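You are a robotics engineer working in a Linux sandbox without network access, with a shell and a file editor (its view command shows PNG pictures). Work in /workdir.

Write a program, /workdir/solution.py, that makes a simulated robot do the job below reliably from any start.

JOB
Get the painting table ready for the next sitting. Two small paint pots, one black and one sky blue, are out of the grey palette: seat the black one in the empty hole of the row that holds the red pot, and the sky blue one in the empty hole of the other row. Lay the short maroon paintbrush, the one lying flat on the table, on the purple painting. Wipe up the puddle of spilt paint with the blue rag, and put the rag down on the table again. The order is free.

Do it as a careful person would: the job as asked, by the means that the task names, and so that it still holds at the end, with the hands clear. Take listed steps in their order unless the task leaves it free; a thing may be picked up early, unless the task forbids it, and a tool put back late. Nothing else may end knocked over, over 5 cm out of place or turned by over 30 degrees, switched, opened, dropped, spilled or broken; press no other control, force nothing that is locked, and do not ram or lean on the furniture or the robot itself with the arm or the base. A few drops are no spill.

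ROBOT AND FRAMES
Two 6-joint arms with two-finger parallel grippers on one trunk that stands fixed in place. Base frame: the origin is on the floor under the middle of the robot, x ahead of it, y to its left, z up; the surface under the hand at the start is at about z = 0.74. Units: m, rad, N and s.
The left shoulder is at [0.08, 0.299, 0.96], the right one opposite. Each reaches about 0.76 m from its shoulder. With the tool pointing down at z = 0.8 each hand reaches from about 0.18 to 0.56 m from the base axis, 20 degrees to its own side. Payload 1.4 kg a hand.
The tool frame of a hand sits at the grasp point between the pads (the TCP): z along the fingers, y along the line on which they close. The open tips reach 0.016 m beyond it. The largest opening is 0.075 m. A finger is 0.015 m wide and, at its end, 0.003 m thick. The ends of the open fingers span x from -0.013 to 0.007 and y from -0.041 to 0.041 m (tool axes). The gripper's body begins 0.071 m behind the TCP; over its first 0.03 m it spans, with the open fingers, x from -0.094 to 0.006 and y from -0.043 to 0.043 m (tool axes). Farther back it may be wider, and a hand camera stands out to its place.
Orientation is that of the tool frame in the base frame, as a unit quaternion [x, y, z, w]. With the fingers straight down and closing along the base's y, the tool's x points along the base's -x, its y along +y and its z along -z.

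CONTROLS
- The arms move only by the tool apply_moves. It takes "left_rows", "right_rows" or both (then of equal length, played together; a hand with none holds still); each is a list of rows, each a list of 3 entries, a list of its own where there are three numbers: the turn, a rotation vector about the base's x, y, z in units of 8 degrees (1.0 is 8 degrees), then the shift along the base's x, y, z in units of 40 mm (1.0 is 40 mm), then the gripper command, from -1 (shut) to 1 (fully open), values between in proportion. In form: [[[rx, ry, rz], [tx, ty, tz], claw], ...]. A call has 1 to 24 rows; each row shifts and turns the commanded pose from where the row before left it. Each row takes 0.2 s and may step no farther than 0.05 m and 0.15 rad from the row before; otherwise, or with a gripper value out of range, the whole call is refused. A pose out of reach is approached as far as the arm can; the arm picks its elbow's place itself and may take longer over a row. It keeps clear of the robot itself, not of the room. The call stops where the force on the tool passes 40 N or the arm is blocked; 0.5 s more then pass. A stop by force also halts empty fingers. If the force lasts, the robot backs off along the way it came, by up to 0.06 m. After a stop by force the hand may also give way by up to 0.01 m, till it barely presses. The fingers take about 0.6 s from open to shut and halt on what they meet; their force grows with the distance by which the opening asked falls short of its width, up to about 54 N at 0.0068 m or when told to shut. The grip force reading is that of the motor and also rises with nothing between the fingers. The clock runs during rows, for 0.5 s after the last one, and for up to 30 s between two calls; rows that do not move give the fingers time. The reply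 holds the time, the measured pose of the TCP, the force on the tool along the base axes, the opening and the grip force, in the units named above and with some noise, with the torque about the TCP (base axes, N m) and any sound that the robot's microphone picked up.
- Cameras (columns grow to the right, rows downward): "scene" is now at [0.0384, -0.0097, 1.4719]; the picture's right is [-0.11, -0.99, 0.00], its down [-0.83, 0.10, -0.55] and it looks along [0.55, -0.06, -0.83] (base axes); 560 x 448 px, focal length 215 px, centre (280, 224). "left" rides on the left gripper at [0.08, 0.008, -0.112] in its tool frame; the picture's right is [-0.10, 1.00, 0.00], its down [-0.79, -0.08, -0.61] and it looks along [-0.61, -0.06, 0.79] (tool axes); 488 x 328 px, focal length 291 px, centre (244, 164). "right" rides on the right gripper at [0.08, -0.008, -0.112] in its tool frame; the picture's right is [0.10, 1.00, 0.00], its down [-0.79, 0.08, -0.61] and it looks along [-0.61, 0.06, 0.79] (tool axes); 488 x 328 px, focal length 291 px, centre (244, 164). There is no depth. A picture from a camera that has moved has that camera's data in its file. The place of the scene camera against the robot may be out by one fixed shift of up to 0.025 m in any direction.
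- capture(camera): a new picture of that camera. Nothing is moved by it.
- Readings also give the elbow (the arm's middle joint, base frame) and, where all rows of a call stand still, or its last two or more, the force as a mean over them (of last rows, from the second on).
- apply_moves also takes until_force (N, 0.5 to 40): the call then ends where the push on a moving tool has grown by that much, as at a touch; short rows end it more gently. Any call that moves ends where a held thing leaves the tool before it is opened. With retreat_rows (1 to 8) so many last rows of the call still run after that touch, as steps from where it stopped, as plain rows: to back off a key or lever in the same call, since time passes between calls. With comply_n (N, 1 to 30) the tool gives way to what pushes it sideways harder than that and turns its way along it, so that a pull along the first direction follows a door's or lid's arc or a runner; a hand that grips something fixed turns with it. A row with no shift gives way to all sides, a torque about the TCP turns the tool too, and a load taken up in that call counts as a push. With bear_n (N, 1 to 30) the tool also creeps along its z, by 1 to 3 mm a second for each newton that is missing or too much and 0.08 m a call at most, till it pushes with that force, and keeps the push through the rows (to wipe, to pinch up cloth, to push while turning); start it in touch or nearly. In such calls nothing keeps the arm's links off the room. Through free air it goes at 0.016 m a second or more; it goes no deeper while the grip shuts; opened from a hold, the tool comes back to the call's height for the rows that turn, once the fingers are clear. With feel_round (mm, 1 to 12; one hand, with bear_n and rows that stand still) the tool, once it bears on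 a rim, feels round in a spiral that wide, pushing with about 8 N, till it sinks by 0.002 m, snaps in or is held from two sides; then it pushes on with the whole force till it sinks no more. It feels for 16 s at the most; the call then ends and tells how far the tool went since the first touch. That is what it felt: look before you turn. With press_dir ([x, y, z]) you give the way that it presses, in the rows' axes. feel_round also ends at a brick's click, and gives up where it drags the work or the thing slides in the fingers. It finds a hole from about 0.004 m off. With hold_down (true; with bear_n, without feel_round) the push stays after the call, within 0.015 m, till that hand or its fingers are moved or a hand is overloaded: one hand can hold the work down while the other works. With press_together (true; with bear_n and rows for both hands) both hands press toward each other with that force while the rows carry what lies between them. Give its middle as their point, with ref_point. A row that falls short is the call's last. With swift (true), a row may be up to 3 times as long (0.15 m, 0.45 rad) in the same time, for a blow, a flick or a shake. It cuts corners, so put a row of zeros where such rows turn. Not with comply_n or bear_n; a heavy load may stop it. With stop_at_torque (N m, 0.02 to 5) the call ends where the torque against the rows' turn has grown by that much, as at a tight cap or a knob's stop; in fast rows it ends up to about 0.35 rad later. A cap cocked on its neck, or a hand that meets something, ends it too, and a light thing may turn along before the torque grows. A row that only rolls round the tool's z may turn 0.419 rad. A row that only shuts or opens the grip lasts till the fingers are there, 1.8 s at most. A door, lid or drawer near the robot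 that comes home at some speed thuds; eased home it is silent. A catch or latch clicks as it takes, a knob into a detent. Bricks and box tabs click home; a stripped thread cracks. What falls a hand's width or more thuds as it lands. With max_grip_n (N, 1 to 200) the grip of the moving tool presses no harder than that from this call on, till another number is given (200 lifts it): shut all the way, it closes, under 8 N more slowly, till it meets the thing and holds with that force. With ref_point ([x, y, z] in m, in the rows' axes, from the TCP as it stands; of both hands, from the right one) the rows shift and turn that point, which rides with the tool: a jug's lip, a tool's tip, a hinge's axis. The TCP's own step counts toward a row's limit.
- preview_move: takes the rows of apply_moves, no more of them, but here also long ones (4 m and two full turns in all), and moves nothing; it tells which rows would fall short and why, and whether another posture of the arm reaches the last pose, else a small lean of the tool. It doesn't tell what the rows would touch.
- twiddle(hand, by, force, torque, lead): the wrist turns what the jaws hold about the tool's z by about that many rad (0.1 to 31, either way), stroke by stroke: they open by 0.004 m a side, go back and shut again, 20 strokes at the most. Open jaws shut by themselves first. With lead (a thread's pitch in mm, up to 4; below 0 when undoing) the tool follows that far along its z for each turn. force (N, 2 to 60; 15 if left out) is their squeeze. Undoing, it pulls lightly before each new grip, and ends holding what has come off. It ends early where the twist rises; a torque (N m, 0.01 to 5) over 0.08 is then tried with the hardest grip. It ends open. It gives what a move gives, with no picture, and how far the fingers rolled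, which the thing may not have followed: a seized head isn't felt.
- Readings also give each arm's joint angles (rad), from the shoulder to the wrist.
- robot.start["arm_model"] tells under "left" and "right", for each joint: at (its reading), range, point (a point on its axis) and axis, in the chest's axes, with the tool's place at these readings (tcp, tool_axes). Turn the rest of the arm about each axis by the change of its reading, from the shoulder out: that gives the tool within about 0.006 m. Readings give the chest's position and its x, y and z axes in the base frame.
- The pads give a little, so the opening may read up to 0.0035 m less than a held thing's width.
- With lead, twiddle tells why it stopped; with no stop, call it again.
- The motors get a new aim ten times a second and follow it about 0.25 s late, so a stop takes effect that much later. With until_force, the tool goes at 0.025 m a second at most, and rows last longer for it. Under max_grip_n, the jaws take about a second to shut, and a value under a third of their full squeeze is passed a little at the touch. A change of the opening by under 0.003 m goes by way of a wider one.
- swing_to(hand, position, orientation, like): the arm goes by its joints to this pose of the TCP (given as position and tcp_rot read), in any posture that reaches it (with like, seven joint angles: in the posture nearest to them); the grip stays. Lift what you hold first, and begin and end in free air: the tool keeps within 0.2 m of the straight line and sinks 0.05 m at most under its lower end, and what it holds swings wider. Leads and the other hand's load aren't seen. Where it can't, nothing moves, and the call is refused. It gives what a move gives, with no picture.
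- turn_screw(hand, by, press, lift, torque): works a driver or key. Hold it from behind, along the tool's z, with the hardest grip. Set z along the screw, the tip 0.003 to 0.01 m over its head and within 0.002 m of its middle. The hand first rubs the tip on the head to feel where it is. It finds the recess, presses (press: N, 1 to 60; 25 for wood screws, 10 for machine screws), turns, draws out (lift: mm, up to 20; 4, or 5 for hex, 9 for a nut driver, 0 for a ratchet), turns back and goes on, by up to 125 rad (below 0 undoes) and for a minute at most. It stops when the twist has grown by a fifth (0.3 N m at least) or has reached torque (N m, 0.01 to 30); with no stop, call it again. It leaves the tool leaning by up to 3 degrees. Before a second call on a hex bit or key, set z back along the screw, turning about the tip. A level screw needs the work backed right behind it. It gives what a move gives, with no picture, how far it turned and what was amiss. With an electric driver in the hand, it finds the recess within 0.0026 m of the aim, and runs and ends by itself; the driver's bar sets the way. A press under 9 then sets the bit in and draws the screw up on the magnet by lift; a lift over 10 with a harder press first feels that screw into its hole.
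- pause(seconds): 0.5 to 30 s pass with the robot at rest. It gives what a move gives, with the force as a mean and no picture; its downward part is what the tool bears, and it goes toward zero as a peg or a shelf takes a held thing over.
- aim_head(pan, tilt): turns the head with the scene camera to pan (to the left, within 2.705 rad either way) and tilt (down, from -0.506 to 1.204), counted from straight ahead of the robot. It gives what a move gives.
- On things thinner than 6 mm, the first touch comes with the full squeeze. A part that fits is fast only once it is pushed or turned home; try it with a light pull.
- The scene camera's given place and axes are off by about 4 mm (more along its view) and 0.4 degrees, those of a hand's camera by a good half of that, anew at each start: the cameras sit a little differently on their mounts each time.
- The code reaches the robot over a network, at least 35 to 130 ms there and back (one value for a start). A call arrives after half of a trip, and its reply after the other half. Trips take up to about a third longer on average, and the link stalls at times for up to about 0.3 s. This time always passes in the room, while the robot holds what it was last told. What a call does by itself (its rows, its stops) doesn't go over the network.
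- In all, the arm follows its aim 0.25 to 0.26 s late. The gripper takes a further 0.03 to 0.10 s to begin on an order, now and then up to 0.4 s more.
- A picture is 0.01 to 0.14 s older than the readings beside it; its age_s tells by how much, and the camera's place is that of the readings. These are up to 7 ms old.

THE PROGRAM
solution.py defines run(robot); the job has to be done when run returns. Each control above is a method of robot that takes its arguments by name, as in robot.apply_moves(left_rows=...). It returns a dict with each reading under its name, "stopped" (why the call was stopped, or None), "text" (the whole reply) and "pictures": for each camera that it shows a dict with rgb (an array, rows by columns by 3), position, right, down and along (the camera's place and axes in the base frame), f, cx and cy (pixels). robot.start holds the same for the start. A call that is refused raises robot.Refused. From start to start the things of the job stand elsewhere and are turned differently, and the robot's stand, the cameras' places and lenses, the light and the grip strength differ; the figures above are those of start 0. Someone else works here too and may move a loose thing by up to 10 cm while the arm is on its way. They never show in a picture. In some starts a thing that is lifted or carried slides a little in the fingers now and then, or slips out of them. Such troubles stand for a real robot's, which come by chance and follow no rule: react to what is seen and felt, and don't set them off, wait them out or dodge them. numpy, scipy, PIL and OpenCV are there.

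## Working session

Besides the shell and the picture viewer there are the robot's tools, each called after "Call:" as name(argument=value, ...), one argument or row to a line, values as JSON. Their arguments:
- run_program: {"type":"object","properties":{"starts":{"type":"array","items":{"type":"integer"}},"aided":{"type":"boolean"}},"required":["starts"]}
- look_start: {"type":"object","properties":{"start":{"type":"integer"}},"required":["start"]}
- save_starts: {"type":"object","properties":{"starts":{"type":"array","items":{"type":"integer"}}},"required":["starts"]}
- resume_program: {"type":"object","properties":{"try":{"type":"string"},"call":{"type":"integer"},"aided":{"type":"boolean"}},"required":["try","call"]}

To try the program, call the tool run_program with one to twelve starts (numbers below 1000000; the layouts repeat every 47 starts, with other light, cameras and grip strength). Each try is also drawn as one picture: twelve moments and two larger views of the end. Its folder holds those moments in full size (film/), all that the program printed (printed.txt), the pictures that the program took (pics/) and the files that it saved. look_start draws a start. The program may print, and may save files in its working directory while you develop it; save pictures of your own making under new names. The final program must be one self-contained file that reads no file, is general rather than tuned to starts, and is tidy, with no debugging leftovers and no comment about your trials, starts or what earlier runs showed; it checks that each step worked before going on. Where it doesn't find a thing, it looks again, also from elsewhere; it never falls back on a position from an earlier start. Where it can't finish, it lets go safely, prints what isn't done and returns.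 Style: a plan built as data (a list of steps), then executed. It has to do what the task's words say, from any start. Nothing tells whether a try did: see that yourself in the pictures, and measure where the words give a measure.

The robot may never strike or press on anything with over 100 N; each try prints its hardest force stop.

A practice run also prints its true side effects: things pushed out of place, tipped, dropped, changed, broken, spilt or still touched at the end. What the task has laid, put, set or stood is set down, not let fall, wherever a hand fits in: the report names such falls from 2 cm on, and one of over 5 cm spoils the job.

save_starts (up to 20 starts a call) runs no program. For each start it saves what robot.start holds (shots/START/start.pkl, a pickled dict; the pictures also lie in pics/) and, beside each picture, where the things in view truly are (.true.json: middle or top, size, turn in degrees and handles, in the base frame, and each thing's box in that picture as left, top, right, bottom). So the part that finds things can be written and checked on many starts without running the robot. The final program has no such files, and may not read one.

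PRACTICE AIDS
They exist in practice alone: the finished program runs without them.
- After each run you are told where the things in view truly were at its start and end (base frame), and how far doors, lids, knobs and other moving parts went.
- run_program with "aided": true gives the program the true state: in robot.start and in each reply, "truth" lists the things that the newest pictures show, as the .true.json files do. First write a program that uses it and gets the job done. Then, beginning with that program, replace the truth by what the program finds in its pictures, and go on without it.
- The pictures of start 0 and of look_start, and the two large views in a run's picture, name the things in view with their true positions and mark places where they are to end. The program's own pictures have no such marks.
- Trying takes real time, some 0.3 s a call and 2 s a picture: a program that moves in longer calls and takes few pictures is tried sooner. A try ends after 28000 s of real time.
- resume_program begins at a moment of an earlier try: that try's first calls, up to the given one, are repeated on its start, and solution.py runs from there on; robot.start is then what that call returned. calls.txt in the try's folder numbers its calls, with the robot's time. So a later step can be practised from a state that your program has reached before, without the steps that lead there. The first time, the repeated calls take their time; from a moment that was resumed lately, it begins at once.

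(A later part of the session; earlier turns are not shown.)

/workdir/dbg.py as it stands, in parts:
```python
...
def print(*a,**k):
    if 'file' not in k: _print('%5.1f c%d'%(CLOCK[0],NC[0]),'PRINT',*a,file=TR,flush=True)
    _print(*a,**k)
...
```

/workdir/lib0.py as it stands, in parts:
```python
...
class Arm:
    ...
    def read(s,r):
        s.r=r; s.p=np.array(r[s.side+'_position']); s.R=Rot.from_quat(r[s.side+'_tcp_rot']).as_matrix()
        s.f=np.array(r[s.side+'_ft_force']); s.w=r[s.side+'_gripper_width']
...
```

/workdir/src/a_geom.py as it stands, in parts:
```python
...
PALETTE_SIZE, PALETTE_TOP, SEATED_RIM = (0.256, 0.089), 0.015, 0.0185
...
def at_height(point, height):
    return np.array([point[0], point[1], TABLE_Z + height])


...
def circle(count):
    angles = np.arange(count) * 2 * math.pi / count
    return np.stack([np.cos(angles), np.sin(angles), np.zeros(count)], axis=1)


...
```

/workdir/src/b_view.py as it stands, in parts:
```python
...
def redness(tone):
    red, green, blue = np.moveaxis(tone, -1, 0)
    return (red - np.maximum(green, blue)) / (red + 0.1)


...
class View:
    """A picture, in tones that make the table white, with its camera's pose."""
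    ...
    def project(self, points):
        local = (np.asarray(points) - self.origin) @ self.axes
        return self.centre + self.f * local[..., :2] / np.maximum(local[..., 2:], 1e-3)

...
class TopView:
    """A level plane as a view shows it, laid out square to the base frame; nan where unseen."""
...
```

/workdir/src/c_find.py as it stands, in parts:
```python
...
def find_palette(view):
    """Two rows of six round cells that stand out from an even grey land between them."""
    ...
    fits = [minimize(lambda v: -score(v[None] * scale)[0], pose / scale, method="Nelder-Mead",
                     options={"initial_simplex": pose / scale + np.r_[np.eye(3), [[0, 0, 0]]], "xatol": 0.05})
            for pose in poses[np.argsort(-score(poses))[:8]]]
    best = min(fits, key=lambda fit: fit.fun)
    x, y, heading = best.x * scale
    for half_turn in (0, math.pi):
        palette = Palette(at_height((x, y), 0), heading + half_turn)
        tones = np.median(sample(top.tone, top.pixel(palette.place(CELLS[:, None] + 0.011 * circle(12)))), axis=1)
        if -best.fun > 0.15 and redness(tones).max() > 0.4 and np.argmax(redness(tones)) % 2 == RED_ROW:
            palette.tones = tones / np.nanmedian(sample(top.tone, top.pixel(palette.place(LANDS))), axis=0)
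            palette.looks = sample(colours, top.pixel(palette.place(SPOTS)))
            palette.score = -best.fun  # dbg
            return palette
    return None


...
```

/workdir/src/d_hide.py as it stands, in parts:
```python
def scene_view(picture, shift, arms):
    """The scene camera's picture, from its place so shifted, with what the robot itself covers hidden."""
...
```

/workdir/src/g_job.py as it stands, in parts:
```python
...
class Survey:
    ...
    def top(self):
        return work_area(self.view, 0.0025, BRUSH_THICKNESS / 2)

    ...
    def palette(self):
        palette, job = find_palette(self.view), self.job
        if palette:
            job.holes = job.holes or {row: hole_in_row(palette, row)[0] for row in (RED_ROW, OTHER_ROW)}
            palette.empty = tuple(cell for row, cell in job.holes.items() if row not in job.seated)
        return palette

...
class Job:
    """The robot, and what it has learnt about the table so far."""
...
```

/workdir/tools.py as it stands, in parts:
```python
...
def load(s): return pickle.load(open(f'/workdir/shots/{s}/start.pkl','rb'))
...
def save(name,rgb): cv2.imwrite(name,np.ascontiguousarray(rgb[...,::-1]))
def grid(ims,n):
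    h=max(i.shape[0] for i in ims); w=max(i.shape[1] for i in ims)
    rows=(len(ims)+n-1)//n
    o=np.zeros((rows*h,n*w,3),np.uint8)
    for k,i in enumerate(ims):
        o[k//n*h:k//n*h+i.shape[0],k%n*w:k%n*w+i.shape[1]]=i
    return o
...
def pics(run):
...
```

View /workdir/tmp/a.png

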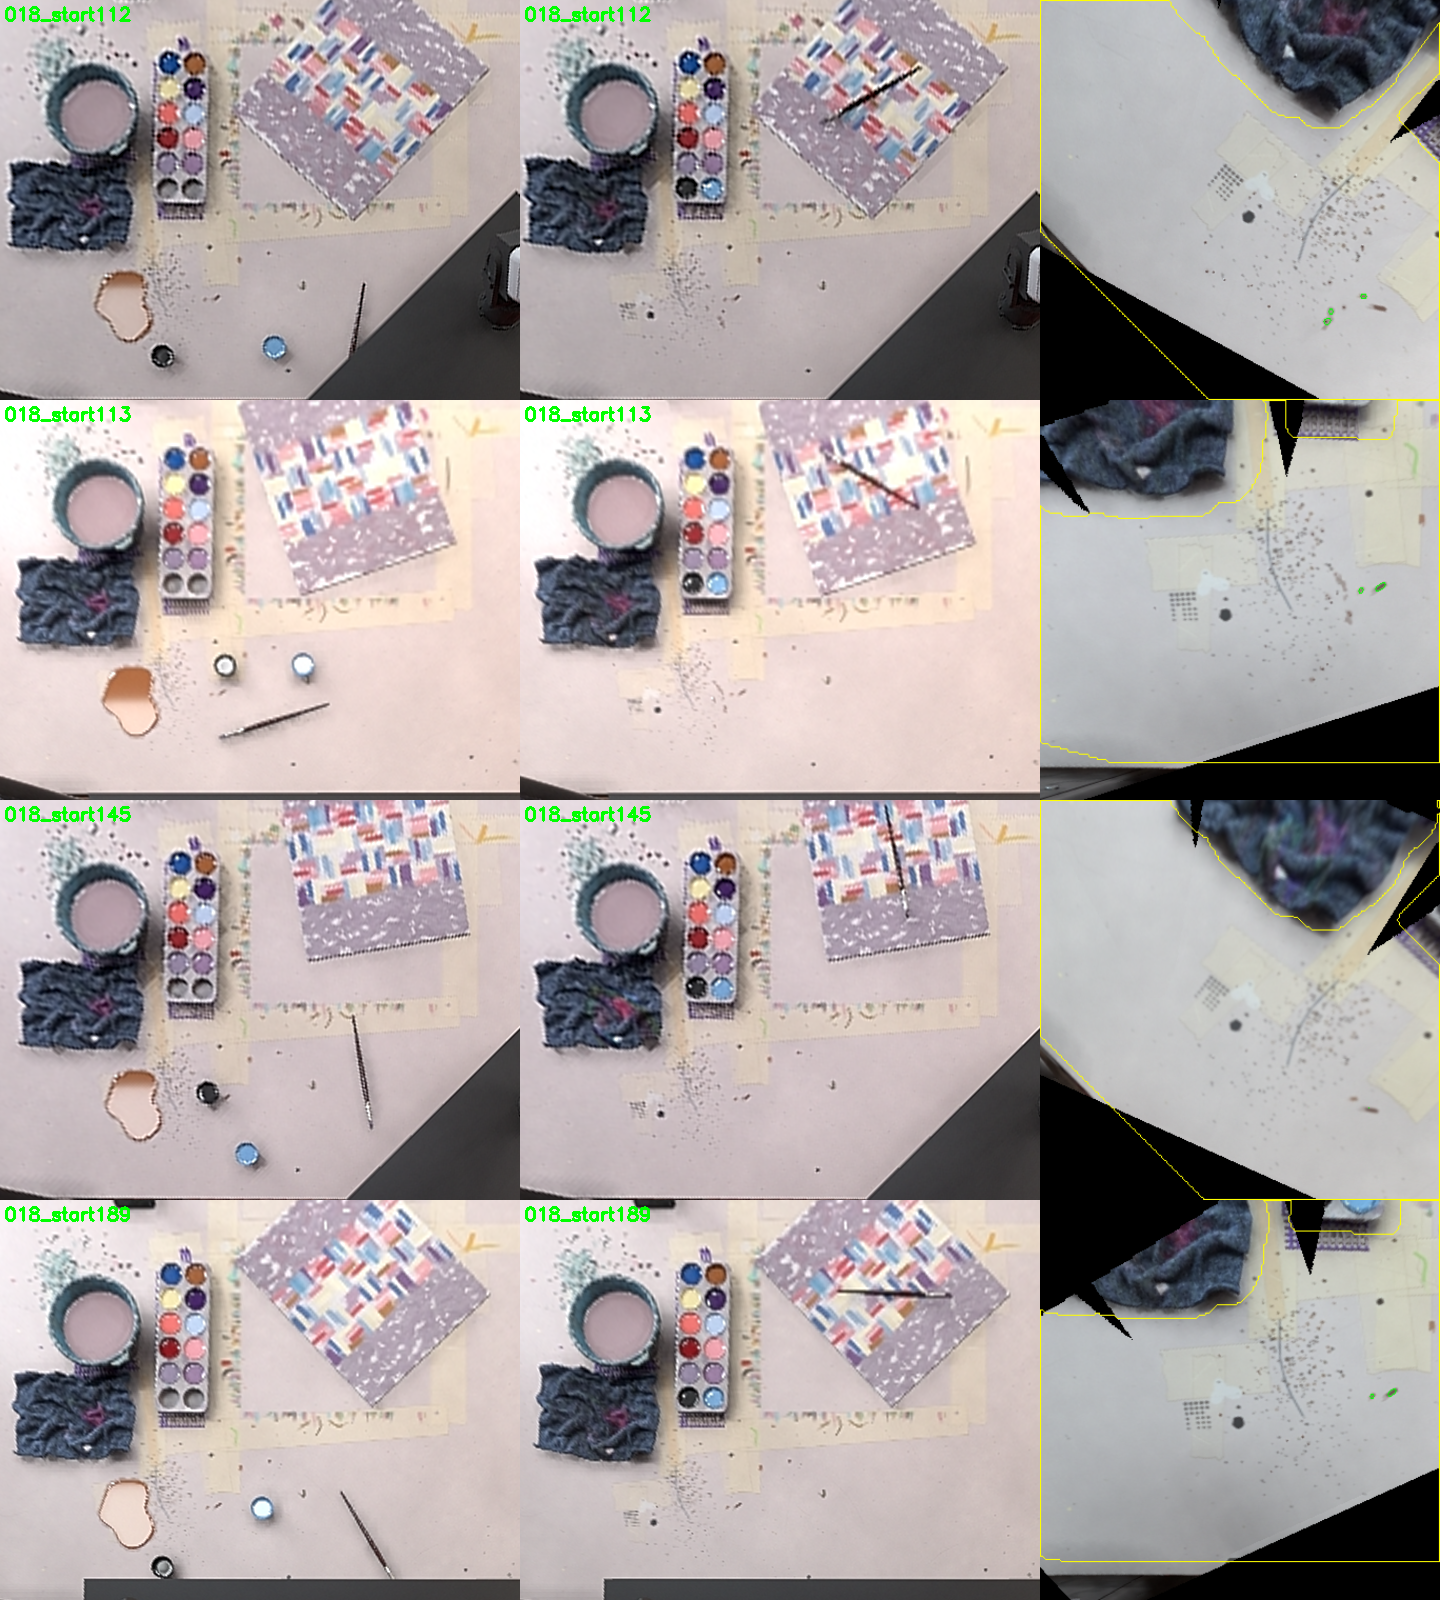

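Call:
run_program(
  starts=[101,104,123,136,139,141,103,138,135,137,131,108],
)

```text
start 101: the program ran to its end; ended at 293 s after 166 calls; force stops 0; side effects: none; picture: runs/019_start101/film.png
truly, at the start (base frame, m): black paint pot middle [0.281, 0.296, 0.748], turned -167.0 degrees; near right palette socket top [0.491, 0.311, 0.743], turned 180.0 degrees; sky blue paint pot middle [0.312, 0.192, 0.748], turned 38.0 degrees; far right palette socket top [0.49, 0.269, 0.743], turned 180.0 degrees; short maroon paintbrush middle [0.225, -0.05, 0.744], turned -123.0 degrees; painted canvas panel middle [0.601, -0.022, 0.742], turned -88.0 degrees; paint rag middle [0.467, 0.479, 0.749]; painting table top [0.519, 0.265, 0.74], turned 180.0 degrees; grey paint pot middle [0.533, 0.31, 0.751], turned -32.0 degrees; mauve paint pot middle [0.532, 0.268, 0.751], turned 5.0 degrees; red paint pot middle [0.575, 0.309, 0.751], turned -69.0 degrees; rinse bowl middle [0.591, 0.413, 0.766], turned -145.0 degrees; pink paint pot middle [0.574, 0.267, 0.751], turned -32.0 degrees; paint palette middle [0.596, 0.288, 0.748], turned 179.0 degrees; coral paint pot middle [0.617, 0.308, 0.751], turned 5.0 degrees; ice blue paint pot middle [0.616, 0.266, 0.751], turned 116.0 degrees
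truly, at the end (base frame, m): black paint pot middle [0.491, 0.312, 0.751], turned -122.0 degrees; near right palette socket top [0.491, 0.311, 0.743], turned 180.0 degrees; sky blue paint pot middle [0.49, 0.27, 0.751], turned 21.0 degrees; far right palette socket top [0.49, 0.269, 0.743], turned 180.0 degrees; short maroon paintbrush middle [0.6, -0.018, 0.748], turned -40.0 degrees; painted canvas panel middle [0.6, -0.024, 0.742], turned -88.0 degrees; paint rag middle [0.465, 0.476, 0.749]; painting table top [0.519, 0.265, 0.74], turned 180.0 degrees
The painting table is ready.

start 104: the program ran to its end; ended at 300 s after 172 calls; force stops 0; side effects: none; picture: runs/019_start104/film.png
truly, at the start (base frame, m): black paint pot middle [0.407, 0.339, 0.748], turned -71.0 degrees; near right palette socket top [0.541, 0.411, 0.743], turned 180.0 degrees; sky blue paint pot middle [0.412, 0.235, 0.748], turned -39.0 degrees; far right palette socket top [0.54, 0.369, 0.743], turned 180.0 degrees; short maroon paintbrush middle [0.477, -0.032, 0.744], turned -93.0 degrees; painted canvas panel middle [0.738, 0.119, 0.742], turned -65.0 degrees; paint rag middle [0.517, 0.579, 0.749]; painting table top [0.569, 0.365, 0.74], turned 180.0 degrees; grey paint pot middle [0.583, 0.41, 0.751], turned -32.0 degrees; mauve paint pot middle [0.582, 0.368, 0.751], turned 5.0 degrees; red paint pot middle [0.625, 0.409, 0.751], turned -69.0 degrees; pink paint pot middle [0.624, 0.367, 0.751], turned -32.0 degrees; rinse bowl middle [0.641, 0.513, 0.766], turned -145.0 degrees; paint palette middle [0.646, 0.388, 0.748], turned 179.0 degrees; coral paint pot middle [0.667, 0.408, 0.751], turned 5.0 degrees; ice blue paint pot middle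 [0.666, 0.366, 0.751], turned 116.0 degrees
truly, at the end (base frame, m): black paint pot middle [0.541, 0.411, 0.751], turned -36.0 degrees; near right palette socket top [0.541, 0.411, 0.743], turned 180.0 degrees; sky blue paint pot middle [0.54, 0.369, 0.751], turned 15.0 degrees; far right palette socket top [0.54, 0.369, 0.743], turned 180.0 degrees; short maroon paintbrush middle [0.69, 0.131, 0.748], turned -5.0 degrees; painted canvas panel middle [0.738, 0.119, 0.742], turned -65.0 degrees; paint rag middle [0.518, 0.583, 0.749]; painting table top [0.569, 0.365, 0.74], turned 180.0 degrees
The painting table is ready.

start 123: the program ran to its end; ended at 299 s after 163 calls; force stops 0; side effects: none; picture: runs/019_start123/film.png
truly, at the start (base frame, m): black paint pot middle [0.429, 0.301, 0.748], turned 94.0 degrees; near right palette socket top [0.491, 0.361, 0.743], turned 180.0 degrees; sky blue paint pot middle [0.217, 0.329, 0.748], turned 114.0 degrees; far right palette socket top [0.49, 0.319, 0.743], turned 180.0 degrees; short maroon paintbrush middle [0.337, -0.061, 0.744], turned -159.0 degrees; painted canvas panel middle [0.636, -0.014, 0.742], turned 11.0 degrees; paint rag middle [0.467, 0.529, 0.749]; painting table top [0.519, 0.315, 0.74], turned 180.0 degrees; grey paint pot middle [0.533, 0.36, 0.751], turned -32.0 degrees; mauve paint pot middle [0.532, 0.318, 0.751], turned 5.0 degrees; red paint pot middle [0.575, 0.359, 0.751], turned -69.0 degrees; pink paint pot middle [0.574, 0.317, 0.751], turned -32.0 degrees; rinse bowl middle [0.591, 0.463, 0.766], turned -145.0 degrees; paint palette middle [0.596, 0.338, 0.748], turned 179.0 degrees; coral paint pot middle [0.617, 0.358, 0.751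], turned 5.0 degrees; ice blue paint pot middle [0.616, 0.316, 0.751], turned 116.0 degrees
truly, at the end (base frame, m): black paint pot middle [0.492, 0.361, 0.751], turned 137.0 degrees; near right palette socket top [0.492, 0.361, 0.743], turned -180.0 degrees; sky blue paint pot middle [0.491, 0.319, 0.751], turned 20.0 degrees; far right palette socket top [0.491, 0.319, 0.743], turned -180.0 degrees; short maroon paintbrush middle [0.607, -0.042, 0.748], turned -51.0 degrees; painted canvas panel middle [0.635, -0.015, 0.742], turned 12.0 degrees; paint rag middle [0.468, 0.528, 0.749]; painting table top [0.519, 0.315, 0.74], turned 180.0 degrees
The painting table is ready.

start 136: the program ran to its end; ended at 581 s after 351 calls; force stops 0; side effects: none; picture: runs/019_start136/film.png
truly, at the start (base frame, m): black paint pot middle [0.492, -0.082, 0.748], turned 164.0 degrees; near right palette socket top [0.638, -0.056, 0.743], turned 135.0 degrees; sky blue paint pot middle [0.382, 0.014, 0.748], turned 156.0 degrees; far right palette socket top [0.608, -0.085, 0.743], turned 135.0 degrees; short maroon paintbrush middle [0.196, -0.119, 0.744], turned 160.0 degrees; painted canvas panel middle [0.515, -0.472, 0.742], turned -21.0 degrees; paint rag middle [0.74, 0.08, 0.749]; painting table top [0.625, -0.109, 0.74], turned 135.0 degrees; mauve paint pot middle [0.637, -0.116, 0.751], turned -40.0 degrees; pink paint pot middle [0.666, -0.146, 0.751], turned -77.0 degrees; grey paint pot middle [0.667, -0.087, 0.751], turned -77.0 degrees; ice blue paint pot middle [0.695, -0.176, 0.751], turned 71.0 degrees; paint palette middle [0.695, -0.147, 0.748], turned 134.0 degrees; red paint pot middle [0.696, -0.117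, 0.751], turned -114.0 degrees
truly, at the end (base frame, m): black paint pot middle [0.638, -0.056, 0.751], turned 131.0 degrees; near right palette socket top [0.638, -0.056, 0.743], turned 135.0 degrees; sky blue paint pot middle [0.608, -0.085, 0.751], turned 115.0 degrees; far right palette socket top [0.608, -0.085, 0.743], turned 135.0 degrees; short maroon paintbrush middle [0.187, -0.107, 0.744], turned 169.0 degrees; painted canvas panel middle [0.515, -0.472, 0.742], turned -21.0 degrees; paint rag middle [0.749, 0.082, 0.749]; painting table top [0.625, -0.109, 0.74], turned 135.0 degrees; tablet middle [0.571, 0.541, 1.034], turned 137.0 degrees
lay the brush on the painting: the right arm was stopped: it fell short
lay the brush on the painting: the right arm was stopped: it fell short
lay the brush on the painting: the right arm was stopped: it fell short
lay the brush on the painting: the right arm was stopped: it fell short
lay the brush on the painting: the right arm was stopped: it fell short
lay the brush on the painting: the right arm was stopped: it fell short
Not done: lay the brush on the painting

start 139: the program ran to its end; ended at 309 s after 182 calls; force stops 0; side effects: none; picture: runs/019_start139/film.png
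truly, at the start (base frame, m): black paint pot middle [0.503, -0.152, 0.748], turned -91.0 degrees; near right palette socket top [0.603, -0.162, 0.743], turned 135.0 degrees; sky blue paint pot middle [0.524, -0.078, 0.748], turned -101.0 degrees; far right palette socket top [0.572, -0.192, 0.743], turned 135.0 degrees; short maroon paintbrush middle [0.195, -0.244, 0.744], turned -169.0 degrees; painted canvas panel middle [0.392, -0.514, 0.742], turned -6.0 degrees; paint rag middle [0.705, -0.026, 0.749]; painting table top [0.59, -0.215, 0.74], turned 135.0 degrees; mauve paint pot middle [0.601, -0.222, 0.751], turned -40.0 degrees; pink paint pot middle [0.63, -0.252, 0.751], turned -77.0 degrees; grey paint pot middle [0.632, -0.193, 0.751], turned -77.0 degrees; ice blue paint pot middle [0.659, -0.282, 0.751], turned 71.0 degrees; paint palette middle [0.66, -0.253, 0.748], turned 134.0 degrees; red paint pot middle [0.661, -0.223, 0.751], turned -114.0 degrees; violet paint pot middle [0.689, -0.313, 0.751], turned -3.0 degrees; coral paint pot middle [0.69, -0.253, 0.751], turned -40.0 degrees
truly, at the end (base frame, m): black paint pot middle [0.603, -0.163, 0.751], turned -117.0 degrees; near right palette socket top [0.603, -0.162, 0.743], turned 135.0 degrees; sky blue paint pot middle [0.572, -0.192, 0.751], turned -126.0 degrees; far right palette socket top [0.572, -0.192, 0.743], turned 135.0 degrees; short maroon paintbrush middle [0.382, -0.513, 0.748], turned -143.0 degrees; painted canvas panel middle [0.39, -0.512, 0.742], turned -6.0 degrees; paint rag middle [0.683, 0.0, 0.748]; painting table top [0.59, -0.215, 0.74], turned 135.0 degrees; tablet middle [0.535, 0.435, 1.034], turned 136.0 degrees
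The painting table is ready.

start 141: the program ran to its end; ended at 287 s after 158 calls; force stops 0; side effects: none; picture: runs/019_start141/film.png
truly, at the start (base frame, m): black paint pot middle [0.273, 0.282, 0.748], turned -115.0 degrees; near right palette socket top [0.541, 0.361, 0.743], turned -180.0 degrees; sky blue paint pot middle [0.369, 0.281, 0.748], turned 10.0 degrees; far right palette socket top [0.54, 0.319, 0.743], turned -180.0 degrees; short maroon paintbrush middle [0.325, 0.19, 0.744], turned 154.0 degrees; painted canvas panel middle [0.656, 0.0, 0.742], turned 21.0 degrees; paint rag middle [0.517, 0.53, 0.749]; painting table top [0.569, 0.315, 0.74], turned -180.0 degrees; grey paint pot middle [0.583, 0.36, 0.751], turned -32.0 degrees; mauve paint pot middle [0.582, 0.318, 0.751], turned 5.0 degrees; red paint pot middle [0.625, 0.359, 0.751], turned -69.0 degrees; pink paint pot middle [0.624, 0.317, 0.751], turned -32.0 degrees; rinse bowl middle [0.641, 0.463, 0.766], turned -145.0 degrees; paint palette middle [0.646, 0.338, 0.748], turned 179.0 degrees; coral paint pot middle [0.667, 0.359, 0.751], turned 5.0 degrees; ice blue paint pot middle [0.666, 0.317, 0.751], turned 116.0 degrees
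truly, at the end (base frame, m): black paint pot middle [0.541, 0.361, 0.751], turned -24.0 degrees; near right palette socket top [0.541, 0.361, 0.743], turned -180.0 degrees; sky blue paint pot middle [0.54, 0.319, 0.751], turned -28.0 degrees; far right palette socket top [0.54, 0.319, 0.743], turned -180.0 degrees; short maroon paintbrush middle [0.657, -0.007, 0.748], turned -99.0 degrees; painted canvas panel middle [0.655, 0.0, 0.742], turned 21.0 degrees; paint rag middle [0.515, 0.529, 0.749]; painting table top [0.569, 0.315, 0.74], turned -180.0 degrees
The painting table is ready.

start 103: the program ran to its end; ended at 552 s after 342 calls; force stops 0; side effects: none; picture: runs/019_start103/film.png
truly, at the start (base frame, m): black paint pot middle [0.39, 0.098, 0.748], turned -65.0 degrees; near right palette socket top [0.638, -0.056, 0.743], turned 135.0 degrees; sky blue paint pot middle [0.574, -0.003, 0.748], turned 168.0 degrees; far right palette socket top [0.608, -0.085, 0.743], turned 135.0 degrees; short maroon paintbrush middle [0.263, -0.318, 0.744], turned -156.0 degrees; painted canvas panel middle [0.544, -0.438, 0.742], turned 67.0 degrees; paint rag middle [0.74, 0.08, 0.749]; painting table top [0.625, -0.109, 0.74], turned 135.0 degrees; mauve paint pot middle [0.637, -0.116, 0.751], turned -40.0 degrees; grey paint pot middle [0.667, -0.087, 0.751], turned -77.0 degrees
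truly, at the end (base frame, m): black paint pot middle [0.637, -0.057, 0.751], turned -115.0 degrees; near right palette socket top [0.637, -0.057, 0.743], turned 135.0 degrees; sky blue paint pot middle [0.61, -0.003, 0.748], turned 119.0 degrees; far right palette socket top [0.607, -0.086, 0.743], turned 135.0 degrees; short maroon paintbrush middle [0.533, -0.438, 0.748], turned -87.0 degrees; painted canvas panel middle [0.544, -0.438, 0.742], turned 67.0 degrees; paint rag middle [0.749, 0.086, 0.749]; painting table top [0.625, -0.109, 0.74], turned 135.0 degrees; tablet middle [0.571, 0.541, 1.034], turned 136.0 degrees
seat the sky blue pot in the other row: the hole is out of this grasp's reach
seat the sky blue pot in the other row: the palette is not where it was seen
seat the sky blue pot in the other row: the palette is not where it was seen
seat the sky blue pot in the other row: the palette is not where it was seen
seat the sky blue pot in the other row: the palette is not where it was seen
seat the sky blue pot in the other row: the palette is not where it was seen
Not done: seat the sky blue pot in the other row

start 138: the program ran to its end; ended at 296 s after 171 calls; force stops 0; side effects: none; picture: runs/019_start138/film.png
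truly, at the start (base frame, m): black paint pot middle [0.234, 0.286, 0.748], turned -31.0 degrees; near right palette socket top [0.491, 0.361, 0.743], turned 180.0 degrees; sky blue paint pot middle [0.276, 0.351, 0.748], turned -39.0 degrees; far right palette socket top [0.49, 0.319, 0.743], turned 180.0 degrees; short maroon paintbrush middle [0.214, 0.018, 0.744], turned -140.0 degrees; painted canvas panel middle [0.718, 0.012, 0.742], turned -38.0 degrees; paint rag middle [0.467, 0.529, 0.749]; painting table top [0.519, 0.315, 0.74], turned 180.0 degrees; grey paint pot middle [0.533, 0.36, 0.751], turned -32.0 degrees; mauve paint pot middle [0.532, 0.318, 0.751], turned 5.0 degrees; red paint pot middle [0.575, 0.359, 0.751], turned -69.0 degrees; pink paint pot middle [0.574, 0.317, 0.751], turned -32.0 degrees; paint palette middle [0.596, 0.338, 0.748], turned 179.0 degrees; rinse bowl middle [0.591, 0.463, 0.766], turned -145.0 degrees
truly, at the end (base frame, m): black paint pot middle [0.491, 0.361, 0.751], turned 71.0 degrees; near right palette socket top [0.491, 0.361, 0.743], turned 180.0 degrees; sky blue paint pot middle [0.49, 0.319, 0.751], turned -130.0 degrees; far right palette socket top [0.49, 0.319, 0.743], turned 180.0 degrees; short maroon paintbrush middle [0.674, 0.013, 0.748], turned -98.0 degrees; painted canvas panel middle [0.717, 0.012, 0.742], turned -37.0 degrees; paint rag middle [0.468, 0.524, 0.748]; painting table top [0.519, 0.315, 0.74], turned 180.0 degrees
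The painting table is ready.

start 135: the program ran to its end; ended at 323 s after 168 calls; force stops 0; side effects: rag was laid on the spill, not wiped over it; picture: runs/019_start135/film.png
truly, at the start (base frame, m): black paint pot middle [0.498, 0.068, 0.748], turned 37.0 degrees; near right palette socket top [0.638, -0.056, 0.743], turned 135.0 degrees; sky blue paint pot middle [0.517, -0.101, 0.748], turned -172.0 degrees; far right palette socket top [0.608, -0.085, 0.743], turned 135.0 degrees; short maroon paintbrush middle [0.236, -0.308, 0.744], turned -150.0 degrees; painted canvas panel middle [0.501, -0.416, 0.742], turned -154.0 degrees; paint rag middle [0.74, 0.08, 0.749]; painting table top [0.625, -0.109, 0.74], turned 135.0 degrees; mauve paint pot middle [0.637, -0.116, 0.751], turned -40.0 degrees; pink paint pot middle [0.666, -0.146, 0.751], turned -77.0 degrees
truly, at the end (base frame, m): black paint pot middle [0.638, -0.056, 0.751], turned -10.0 degrees; near right palette socket top [0.638, -0.056, 0.743], turned 135.0 degrees; far right palette socket top [0.608, -0.086, 0.743], turned 135.0 degrees; short maroon paintbrush middle [0.49, -0.419, 0.748], turned -113.0 degrees; painted canvas panel middle [0.498, -0.416, 0.742], turned -154.0 degrees; paint rag middle [0.737, 0.083, 0.748]; painting table top [0.625, -0.109, 0.74], turned 135.0 degrees; tablet middle [0.571, 0.541, 1.034], turned 136.0 degrees
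wipe up the puddle and put the rag down: the rag is no longer where it was seen
wipe up the puddle and put the rag down: the rag is no longer where it was seen
wipe up the puddle and put the rag down: the rag is no longer where it was seen
wipe up the puddle and put the rag down: the rag is no longer where it was seen
wipe up the puddle and put the rag down: the rag is no longer where it was seen
Not done: wipe up the puddle and put the rag down

start 137: the program ran to its end; ended at 329 s after 167 calls; force stops 0; side effects: none; picture: runs/019_start137/film.png
truly, at the start (base frame, m): black paint pot middle [0.35, 0.033, 0.748], turned -78.0 degrees; near right palette socket top [0.603, -0.092, 0.743], turned 135.0 degrees; sky blue paint pot middle [0.284, -0.023, 0.748], turned 93.0 degrees; far right palette socket top [0.572, -0.121, 0.743], turned 135.0 degrees; short maroon paintbrush middle [0.238, -0.335, 0.744], turned -145.0 degrees; painted canvas panel middle [0.439, -0.515, 0.742], turned 102.0 degrees; paint rag middle [0.705, 0.044, 0.749]; painting table top [0.59, -0.144, 0.74], turned 135.0 degrees; mauve paint pot middle [0.601, -0.151, 0.751], turned -40.0 degrees; pink paint pot middle [0.63, -0.181, 0.751], turned -77.0 degrees; grey paint pot middle [0.632, -0.122, 0.751], turned -77.0 degrees; ice blue paint pot middle [0.659, -0.212, 0.751], turned 71.0 degrees; paint palette middle [0.66, -0.182, 0.748], turned 134.0 degrees; red paint pot middle [0.661, -0.152, 0.751], turned -114.0 degrees; violet paint pot middle [0.689, -0.242, 0.751], turned -3.0 degrees; coral paint pot middle [0.69, -0.183, 0.751], turned -40.0 degrees
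truly, at the end (base frame, m): near right palette socket top [0.602, -0.092, 0.743], turned 135.0 degrees; sky blue paint pot middle [0.572, -0.121, 0.751], turned 30.0 degrees; far right palette socket top [0.572, -0.121, 0.743], turned 135.0 degrees; short maroon paintbrush middle [0.441, -0.505, 0.748], turned -150.0 degrees; painted canvas panel middle [0.437, -0.513, 0.742], turned 102.0 degrees; paint rag middle [0.705, 0.044, 0.749]; painting table top [0.59, -0.144, 0.74], turned 135.0 degrees; tablet middle [0.535, 0.506, 1.034], turned 137.0 degrees
wipe up the puddle and put the rag down: the rag is no longer where it was seen
wipe up the puddle and put the rag down: the rag is no longer where it was seen
wipe up the puddle and put the rag down: the rag is no longer where it was seen
wipe up the puddle and put the rag down: the rag is no longer where it was seen
wipe up the puddle and put the rag down: the rag is no longer where it was seen
Not done: wipe up the puddle and put the rag down

start 131: the program ran to its end; ended at 491 s after 272 calls; force stops 0; side effects: none; picture: runs/019_start131/film.png
truly, at the start (base frame, m): black paint pot middle [0.261, 0.245, 0.748], turned 118.0 degrees; near right palette socket top [0.491, 0.311, 0.743], turned 180.0 degrees; sky blue paint pot middle [0.396, 0.066, 0.748], turned 155.0 degrees; far right palette socket top [0.49, 0.269, 0.743], turned 180.0 degrees; short maroon paintbrush middle [0.228, -0.037, 0.744], turned 174.0 degrees; painted canvas panel middle [0.677, -0.039, 0.742], turned 173.0 degrees; paint rag middle [0.467, 0.479, 0.749]; painting table top [0.519, 0.265, 0.74], turned 180.0 degrees; mauve paint pot middle [0.532, 0.268, 0.751], turned 5.0 degrees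; grey paint pot middle [0.533, 0.31, 0.751], turned -32.0 degrees; pink paint pot middle [0.574, 0.267, 0.751], turned -32.0 degrees; red paint pot middle [0.575, 0.309, 0.751], turned -69.0 degrees; paint palette middle [0.596, 0.288, 0.748], turned 179.0 degrees; rinse bowl middle [0.591, 0.413, 0.766], turned -145.0 degrees; ice blue paint pot middle [0.616, 0.266, 0.751], turned 116.0 degrees; coral paint pot middle [0.617, 0.308, 0.751], turned 5.0 degrees
truly, at the end (base frame, m): black paint pot middle [0.489, 0.311, 0.751], turned -151.0 degrees; near right palette socket top [0.49, 0.312, 0.743], turned 180.0 degrees; sky blue paint pot middle [0.489, 0.27, 0.751], turned 156.0 degrees; far right palette socket top [0.489, 0.27, 0.743], turned 180.0 degrees; short maroon paintbrush middle [0.67, -0.025, 0.748], turned 100.0 degrees; painted canvas panel middle [0.677, -0.039, 0.742], turned 173.0 degrees; paint rag middle [0.468, 0.476, 0.748]; painting table top [0.519, 0.265, 0.74], turned 180.0 degrees
seat the black pot in the red pot's row: the left arm was stopped: stopped in row 14 (left hand): the held thing left the tool; the commanded pose is now the measured one
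seat the black pot in the red pot's row: the pot is no longer where it was seen
seat the sky blue pot in the other row: the fingers do not get round the pot
seat the sky blue pot in the other row: the fingers do not get round the pot
seat the sky blue pot in the other row: the pot is no longer where it was seen
The painting table is ready.

start 108: the program ran to its end; ended at 295 s after 167 calls; force stops 0; side effects: none; picture: runs/019_start108/film.png
truly, at the start (base frame, m): black paint pot middle [0.474, 0.393, 0.748], turned -86.0 degrees; near right palette socket top [0.541, 0.411, 0.743], turned 180.0 degrees; sky blue paint pot middle [0.282, 0.298, 0.748], turned 162.0 degrees; far right palette socket top [0.54, 0.369, 0.743], turned 180.0 degrees; short maroon paintbrush middle [0.396, 0.103, 0.744], turned -77.0 degrees; painted canvas panel middle [0.659, 0.025, 0.742], turned -101.0 degrees; paint rag middle [0.517, 0.579, 0.749]; painting table top [0.569, 0.365, 0.74], turned 180.0 degrees; grey paint pot middle [0.583, 0.41, 0.751], turned -32.0 degrees; mauve paint pot middle [0.582, 0.368, 0.751], turned 5.0 degrees; red paint pot middle [0.625, 0.409, 0.751], turned -69.0 degrees; pink paint pot middle [0.624, 0.367, 0.751], turned -32.0 degrees; paint palette middle [0.646, 0.388, 0.748], turned 179.0 degrees; rinse bowl middle [0.641, 0.513, 0.766], turned -145.0 degrees
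truly, at the end (base frame, m): black paint pot middle [0.541, 0.411, 0.751], turned -65.0 degrees; near right palette socket top [0.541, 0.411, 0.743], turned 179.0 degrees; sky blue paint pot middle [0.54, 0.369, 0.751], turned -114.0 degrees; far right palette socket top [0.54, 0.369, 0.743], turned 179.0 degrees; short maroon paintbrush middle [0.641, 0.02, 0.748], turned -28.0 degrees; painted canvas panel middle [0.659, 0.023, 0.742], turned -101.0 degrees; paint rag middle [0.516, 0.583, 0.749]; painting table top [0.569, 0.365, 0.74], turned 180.0 degrees
The painting table is ready.
```

```bash
cd /workdir; echo 135; grep -A4 "PLAN pinch" runs/019_start135/trace.txt | head -8 | cut -c1-150; echo 137; grep -A4 "PLAN pinch" runs/019_start137/trace.txt | head -5| cut -c1-150; grep -h "rag light" runs/01[89]*/trace.txt | awk '{printf "%s/%s ",$5,$6}'; echo; echo 136; grep -A7 "PLAN brush" runs/019_start136/trace.txt | head -16 | cut -c1-170; echo 103; awk '/PLAN pot/{n++} n>=2' runs/019_start103/trace.txt | head -34 | cut -c1-150; cat > trag.py <<'E'
for f in 'a_geom b_view c_find d_hide d_track e_move f_plan g_job'.split(): exec(open(f'src/{f}.py').read())
from tools import *
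ims=[]
for s in (135,137,136):
    run=f'runs/019_start{s}'; P=pics(run); k=[i for i,x in enumerate(P) if x[1]=='left'][0]; t,c,p,r=P[k]
    line=[l for l in open(run+'/trace.txt') if 'PLAN pinch left' in l][0]; pos=np.array(line.split('[')[1].split(']')[0].split(),float)/1e3
    v=View(p); im=p['rgb'].copy()
    for x in v.project(at_height(pos,.01)+.02*circle(16)): cv2.circle(im,tuple(x.astype(int).tolist()),1,(0,255,0),-1)
    ims.append(im[::-1,::-1])
save('tmp/a.png',grid(ims,3))
E
python trag.py
```

```text
135
192.5 c113 PLAN pinch left 1.00 [691.3 61.3 757.0] h-0.33 t0.85 l0.00
192.5 c113 PLAN wipe 0.40 h-0.34 t0.50 l0.00 1684 [559.9 120.8 744.5]
192.5 c113 PLAN wipe 1.21 h0.70 t0.80 l0.00 1684 [559.9 120.8 744.5]
206.8 c117 PRINT wipe up the puddle and put the rag down: the rag is no longer where it was seen
208.8 c118 grip left 0.064 -> 0.0639 0.0 [694.1 59.9 820.8]
--
218.5 c124 PLAN pinch left 0.87 [696.2 73.7 757.0] h-0.33 t0.85 l0.00
218.5 c124 PLAN wipe 0.40 h-0.34 t0.50 l0.00 1684 [559.9 120.8 744.5]
137
201.8 c112 PLAN pinch left 0.60 [686.2 48.7 757.0] h-0.38 t0.85 l0.00
201.8 c112 PLAN pinch right 0.89 [653.8 21.2 757.0] h0.48 t0.85 l0.00
201.8 c112 PLAN wipe 0.32 h-0.41 t0.40 l0.00 1630 [522.2 97.2 744.5]
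201.8 c112 PLAN wipe 0.64 h0.71 t0.80 l0.00 1630 [522.2 97.2 744.5]
218.0 c116 PRINT wipe up the puddle and put the rag down: the rag is no longer where it was seen
41/319 7/400 7/369 5/400 10/400 2/384 4/400 16/400 8/400 9/400 44/353 2/400 2/392 20/400 
136
145.8 c86 PLAN brush [198.1 -113.7 744.5] h2.79 L200 on [511.9 -466.9 744.0] h1.20 L349 ('right', np.float64(5.93), -0.5, 0.0, -0.03)
164.6 c90  p23 brush [196.2 -120.2 744.5] h2.86 L200 0.45 [219.9 -127.1 744.5] h2.86 L141
166.2 c92  p24 brush [196.0 -121.0 744.5] h2.87 L200 0.45 [217.7 -127.0 744.5] h2.87 L120
170.4 c97 touch [230.8 -130.6 753.7] err [-0.0 -0.1 1.3] lag [-1.7 -1.0 7.9] f 6.0
174.0 c99 grip right 0.000 -> 0.0058 19.4 [231.0 -129.9 755.2]
179.3 c102 PRINT lay the brush on the painting: the right arm was stopped: it fell short
184.0 c105 settle [230.4 -130.2 763.4] err [1.6 1.0 3.3] lag [1.6 -2.5 -1.5]
189.4 c112 touch [230.4 -130.2 755.4] err [-0.8 0.6 -0.6] lag [1.3 -1.2 7.6] f 7.1
--
202.1 c121 PLAN brush [195.0 -112.3 744.5] h2.82 L200 on [511.9 -466.9 744.0] h1.20 L349 ('right', np.float64(5.96), -0.5, 0.0, -0.03)
220.3 c125  p26 brush [193.4 -118.6 744.5] h2.89 L200 0.45 [216.6 -124.6 744.5] h2.89 L147
221.7 c127  p27 brush [193.4 -118.9 744.5] h2.90 L200 0.45 [213.8 -123.9 744.5] h2.90 L123
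226.9 c133 touch [228.5 -127.4 753.7] err [0.2 0.3 1.4] lag [-1.6 -1.5 7.7] f 6.0
231.0 c135 grip right 0.000 -> 0.0058 19.3 [229.8 -125.2 754.7]
236.5 c138 PRINT lay the brush on the painting: the right arm was stopped: it fell short
241.0 c141 settle [228.7 -127.1 763.4] err [0.3 0.0 4.2] lag [-1.9 -4.5 0.2]
103
 98.8 c59 PLAN pot [573.0 3.0 753.5] [607.6 -80.2 765.5] 1.29 right h0.53 t0.56 l0.00 h-0.02 t0.56 l0.00
114.6 c63  p16 pot [577.5 7.4 763.4][-2.9 -0.7] 104 84 guess [573.0 3.0 753.5]
118.0 c66 settle [570.2 3.0 788.0] err [1.8 0.2 0.8] lag [0.6 -0.3 5.7]
118.0 c67  p17 pot [575.7 6.5 762.2][-3.0 -0.5] 104 88 guess [577.5 7.4 763.4]
119.4 c68 settle [572.8 4.7 769.5] err [-0.2 -0.3 1.7] lag [0.4 -0.5 7.5]
119.4 c69  p18 pot [575.4 7.3 762.1][-3.7 -0.9] 104 85 guess [575.7 6.5 762.2]
122.4 c70 grip right 0.000 -> 0.0374 16.5 [573.5 3.9 767.0]
123.3 c72    held [-1.9 0.0 7.3] [-28.0 1.2 -50.0] 63 54 tcp [567.1 0.6 787.2]
125.4 c74    held [-1.7 0.0 6.6] [-28.1 1.2 -49.9] 61 56 tcp [597.6 -78.7 788.8]
125.4 c74  p20 palette [1.4 3.8 1.9][-39.6 5.3 9.7] 116 77
125.4 c74 PRINT seat the sky blue pot in the other row: the hole is out of this grasp's reach
132.2 c77 settle [572.6 4.4 779.2] err [3.1 1.7 8.5] lag [3.0 -0.5 10.5]
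138.5 c85 touch [572.6 4.4 771.2] err [1.9 1.4 -4.5] lag [4.8 1.1 13.5] f 3.0
140.4 c87 grip right 0.049 -> 0.0493 0.1 [574.3 5.7 766.9]
149.8 c94 PLAN pot [577.0 3.0 753.5] [608.4 -79.4 765.5] 1.38 right h0.53 t0.56 l0.00 h0.08 t0.56 l0.00
165.4 c98  p22 pot [581.1 6.2 762.8][-3.5 -1.1] 104 79 guess [577.0 3.0 753.5]
168.6 c101 settle [573.8 1.9 787.4] err [1.9 0.5 1.0] lag [0.3 -1.7 5.5]
168.6 c102  p23 pot [579.1 6.7 762.0][-3.3 -0.8] 104 85 guess [581.1 6.2 762.8]
170.0 c103 settle [576.1 4.9 769.3] err [-0.8 -0.8 0.2] lag [-0.5 -2.6 5.8]
170.0 c104  p24 pot [578.2 7.9 761.8][-3.5 -1.0] 104 87 guess [579.1 6.7 762.0]
173.0 c105 grip right 0.000 -> 0.0372 16.4 [577.1 5.9 769.9]
173.9 c107    held [1.0 0.0 8.7] [-28.1 1.0 -49.9] 69 66 tcp [571.3 3.1 789.8]
176.2 c109    held [1.3 0.0 8.3] [-28.1 1.0 -49.9] 66 55 tcp [601.3 -79.0 789.7]
176.2 c109  p26 palette None 184 110
176.2 c109 PRINT seat the sky blue pot in the other row: the palette is not where it was seen
183.4 c112 settle [575.3 4.1 777.5] err [2.6 1.2 5.8] lag [1.9 -0.3 9.4]
188.7 c119 touch [575.3 4.1 769.5] err [4.1 2.1 -0.6] lag [7.3 2.5 16.0] f 4.6
190.8 c121 grip right 0.049 -> 0.0492 0.0 [575.2 4.6 767.8]
200.4 c128 PLAN pot [579.0 3.0 753.5] [608.6 -79.5 765.5] 1.39 right h0.53 t0.63 l0.00 h-0.02 t0.63 l0.00
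214.6 c132  p28 pot [584.1 7.2 763.9][-3.1 -0.0] 104 84 guess [579.0 3.0 753.5]
216.8 c134 settle [575.9 2.4 788.0] err [-0.6 -1.4 0.7] lag [-2.0 0.5 5.1]
216.8 c135  p29 pot [582.1 4.6 763.6][-2.7 -0.3] 104 87 guess [584.1 7.2 763.9]
218.1 c136 settle [578.8 2.6 770.7] err [-0.5 -0.1 -1.3] lag [-2.5 0.4 3.8]
218.1 c137  p30 pot [583.9 5.8 761.8][-4.0 -1.4] 104 88 guess [582.1 4.6 763.6]
```

View /workdir/tmp/a.png

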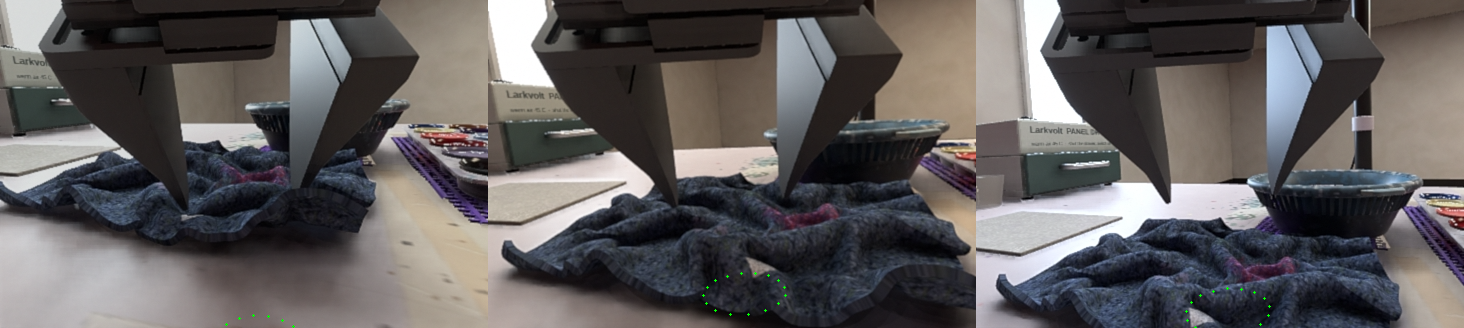

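```bash
cd /workdir && head -3 runs/019_start103/trace.txt | cut -c1-120; grep "palette" runs/019_start103/trace.txt | sed -n 2,4p| cut -c1-120; grep -h " p3 pot\| p1 pal" runs/019_start13[57]/trace.txt | cut -c1-120; python - <<'E'
import pickle
L=pickle.load(open('/workdir/runs/019_start136/log.pkl','rb'))
n=0
for t,r in L:
    if t=='move' and 174<r.get('clock',0)<180: print(r['clock'],r['right_position'],r['right_joint angles'] if 'right_joint angles' in r else '',r['text'][:330].split('clock')[0])
E
echo 131; cut -c1-140 runs/019_start131/trace.txt | grep -v "settle\|held" | sed -n 4,42p
```

```text
 21.9 c10    camoff [0.4 -0.9 -0.3]
 21.9 c10  p1 palette [-0.2 3.0 -2.3][3.4 -8.8 -3.6] 278 261
 21.9 c10 shift [-10.1 9.8 5.4]
 71.8 c41  p10 palette [-0.1 2.7 -1.3][3.0 1.0 -10.0] 365 304
 76.9 c44  p11 palette [0.1 2.7 -1.3][2.6 0.9 -10.1] 343 281
 79.5 c46  p12 palette [-0.1 2.7 -1.3][3.0 1.0 -10.0] 332 277
 20.9 c10  p1 palette [3.1 -2.5 -3.3][0.4 25.2 5.0] 336 310
 46.2 c20  p3 pot [503.6 59.0 741.0][0.8 3.4] 104 88 guess [499.0 57.0 753.5]
 22.4 c10  p1 palette [-4.7 0.2 0.7][-7.7 8.4 -0.2] 357 332
 51.5 c20  p3 pot [341.4 44.1 759.7][1.1 -4.4] 104 86 guess [351.0 29.0 753.5]
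174.9 [0.2318, -0.1302, 0.788] [0.449, 0.649, 0.0, 2.012, 0.873, 1.246, 0.654] 
175.9 [0.2313, -0.1303, 0.7898] [0.449, 0.644, 0.0, 2.012, 0.88, 1.246, 0.653] 
179.3 [0.4035, -0.2029, 0.7961] [0.312, 1.178, 0.0, 0.923, 1.518, 1.623, -0.101] 
131
 64.2 c28  p7 pot [265.7 240.1 754.6][-2.8 0.2] 104 93 guess [277.0 247.0 753.5]
 67.5 c32  p8 pot [261.4 239.0 756.0][-3.2 -1.3] 104 86 guess [265.7 240.1 754.6]
 69.0 c34  p9 pot [260.2 238.2 755.3][-3.8 -0.7] 104 73 guess [261.4 239.0 756.0]
 71.8 c35 grip left 0.000 -> 0.0358 16.9 [262.2 238.5 763.9]
 87.6 c49 touch [262.4 238.2 764.0] err [0.2 -0.4 -8.2] lag [2.9 -0.5 9.6] f 9.3
 89.7 c51 grip left 0.025 -> 0.0247 0.1 [254.0 231.6 757.8]
106.6 c62 PLAN pot [671.0 271.0 753.5] [492.0 309.4 765.5] 1.76 left h0.15 t0.63 l0.00 h0.62 t0.63 l0.00
119.7 c66  p14 pot None 104 45 guess [671.0 271.0 753.5]
119.7 c66 PRINT seat the black pot in the red pot's row: the pot is no longer where it was seen
121.5 c67 grip left 0.070 -> 0.0702 0.0 [650.9 266.9 825.0]
139.4 c78 PLAN pot [397.0 261.0 753.5] [497.4 312.1 765.5] 0.70 left h-0.11 t0.07 l0.00 h0.73 t0.07 l0.00
151.9 c82  p18 pot [395.9 260.5 756.2][-1.7 -1.0] 104 94 guess [397.0 261.0 753.5]
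155.4 c86  p19 pot [393.5 259.8 754.7][-3.5 -1.1] 104 76 guess [395.9 260.5 756.2]
156.8 c88  p20 pot [391.3 260.0 755.6][-2.3 -1.1] 104 76 guess [393.5 259.8 754.7]
159.5 c89 grip left 0.000 -> 0.0365 19.8 [392.3 260.7 761.6]
163.2 c93  p22 palette [-1.9 3.6 -1.8][5.0 -3.2 -0.4] 181 166
168.8 c96  p23 palette [-2.1 3.8 -1.7][4.3 -3.8 -0.7] 161 144
173.1 c99 touch [494.6 316.5 775.4] err [-0.4 0.1 -1.1] lag [3.1 -1.8 7.8] f 1.3
173.1 c100  p24 palette [-2.2 3.7 -1.7][4.5 -3.3 -0.2] 153 143
175.8 c101 grip left 0.045 -> 0.0446 0.0 [493.6 316.5 772.9]
178.0 c104  p25 palette [-1.4 3.8 -1.6][4.0 -0.9 -0.3] 135 128
178.0 c104  p25 pot [496.4 311.4 759.9][0.7 0.2] 104 92 guess [497.4 312.1 758.5]
192.0 c112 PLAN pot [711.0 309.0 753.5] [497.9 274.1 765.5] 1.92 left h-0.09 t0.84 l0.00 h-0.66 t0.84 l0.00
205.0 c116  p28 pot [742.9 298.8 753.3][2.8 1.7] 104 57 guess [711.0 309.0 753.5]
205.0 c116 PRINT seat the sky blue pot in the other row: the fingers do not get round the pot
206.9 c117 grip left 0.070 -> 0.07 0.1 [683.5 313.9 822.5]
222.7 c128 PLAN pot [711.0 309.0 753.5] [490.3 266.3 765.5] 1.67 left h0.41 t0.84 l0.00 h-0.68 t0.84 l0.00
234.1 c132  p32 pot [742.1 323.8 752.9][-0.1 1.3] 104 60 guess [711.0 309.0 753.5]
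234.1 c132 PRINT seat the sky blue pot in the other row: the fingers do not get round the pot
235.9 c133 grip left 0.070 -> 0.0699 0.1 [686.1 294.6 824.4]
248.5 c142 PLAN pot [711.0 309.0 753.5] [496.9 274.1 765.5] 1.76 left h-0.19 t0.84 l0.00 h-0.66 t0.84 l0.00
261.2 c146  p35 pot [736.2 296.3 754.8][3.5 1.6] 104 53 guess [711.0 309.0 753.5]
264.9 c150  p36 pot None 104 41 guess [736.2 296.3 754.8]
264.9 c150 PRINT seat the sky blue pot in the other row: the pot is no longer where it was seen
267.5 c151 grip left 0.070 -> 0.0697 0.1 [731.3 299.4 782.2]
277.0 c158 PLAN pot [405.0 69.0 753.5] [494.3 270.3 765.5] 0.69 left h-0.59 t0.07 l0.00 h-0.77 t0.07 l0.00
295.2 c162  p38 pot [400.1 53.5 757.4][-2.5 2.9] 104 91 guess [405.0 69.0 753.5]
298.6 c166  p39 pot [394.9 51.4 757.0][-2.9 0.4] 104 78 guess [400.1 53.5 757.4]
300.0 c168  p40 pot [393.6 51.9 757.4][-3.0 0.2] 104 84 guess [394.9 51.4 757.0]
```

```bash
cd /workdir && cat > tpal4.py <<'E'
import sys
for f in 'a_geom b_view c_find d_hide d_track e_move f_plan g_job'.split(): exec(open(f'src/{f}.py').read().replace("        if -best.fun > 0.15","        print('  %.3f red %.2f @%d'%(-best.fun,redness(tones).max(),np.argmax(redness(tones))),palette.middle[:2].round(3),end='')\n        if -best.fun > 0.15"))
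from tools import *
import types
run='runs/019_start131'; s=load(131%47); ims=[]
for k,(t,c,p,r) in enumerate(pics(run)):
    if c!='scene' or k>30: continue
    job=Job(types.SimpleNamespace(start=s)); job.readings.update(r)
    v=scene_view(p,0,job.arms); print(k,end=''); pal=find_palette(v); print(pal is not None)
    if k in(0,2,12,13): top=TopView(v,(.55,.3),.22,.001,SEATED_RIM); ims.append((np.nan_to_num(top.tone)*200).clip(0,255).astype(np.uint8))
a=grid(ims,4)
o=[cv2.imread(f'runs/019_start103/ov_{k:03d}.jpg')[...,::-1][100:540,260:700] for k in(10,20,26)]+[cv2.resize(pics('runs/019_start135')[-1][2]['rgb'][80:220,170:310],(440,440),interpolation=cv2.INTER_CUBIC)]
save('tmp/a.png',grid([a,grid(o,4)],1))
E
python tpal4.py
```

```text
0  0.361 red 0.40 @5 [0.59  0.278]  0.361 red 0.40 @6 [0.59  0.278]False
1  0.326 red 0.39 @5 [0.591 0.283]  0.326 red 0.39 @6 [0.591 0.283]False
2  0.376 red 0.44 @5 [0.582 0.275]True
4  0.363 red 0.39 @4 [0.59  0.279]  0.363 red 0.39 @7 [0.59  0.279]False
5  0.333 red 0.39 @6 [0.591 0.284]  0.333 red 0.39 @5 [0.591 0.284]False
6  0.361 red 0.42 @5 [0.582 0.276]True
11  0.378 red 0.40 @5 [0.589 0.279]  0.378 red 0.40 @6 [0.589 0.279]False
12  0.340 red 0.45 @5 [0.592 0.282]True
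13  0.368 red 0.44 @5 [0.581 0.276]True
15  0.360 red 0.41 @5 [0.589 0.278]True
16  0.347 red 0.42 @6 [0.593 0.283]  0.347 red 0.42 @5 [0.593 0.283]True
17  0.363 red 0.42 @5 [0.581 0.276]True
26  0.368 red 0.38 @7 [0.588 0.278]  0.368 red 0.38 @4 [0.588 0.278]False
27  0.346 red 0.44 @6 [0.592 0.282]  0.346 red 0.44 @5 [0.592 0.282]True
29  0.363 red 0.38 @4 [0.588 0.278]  0.363 red 0.38 @7 [0.588 0.278]False
30  0.340 red 0.38 @4 [0.59  0.281]  0.340 red 0.38 @7 [0.59  0.281]False
```

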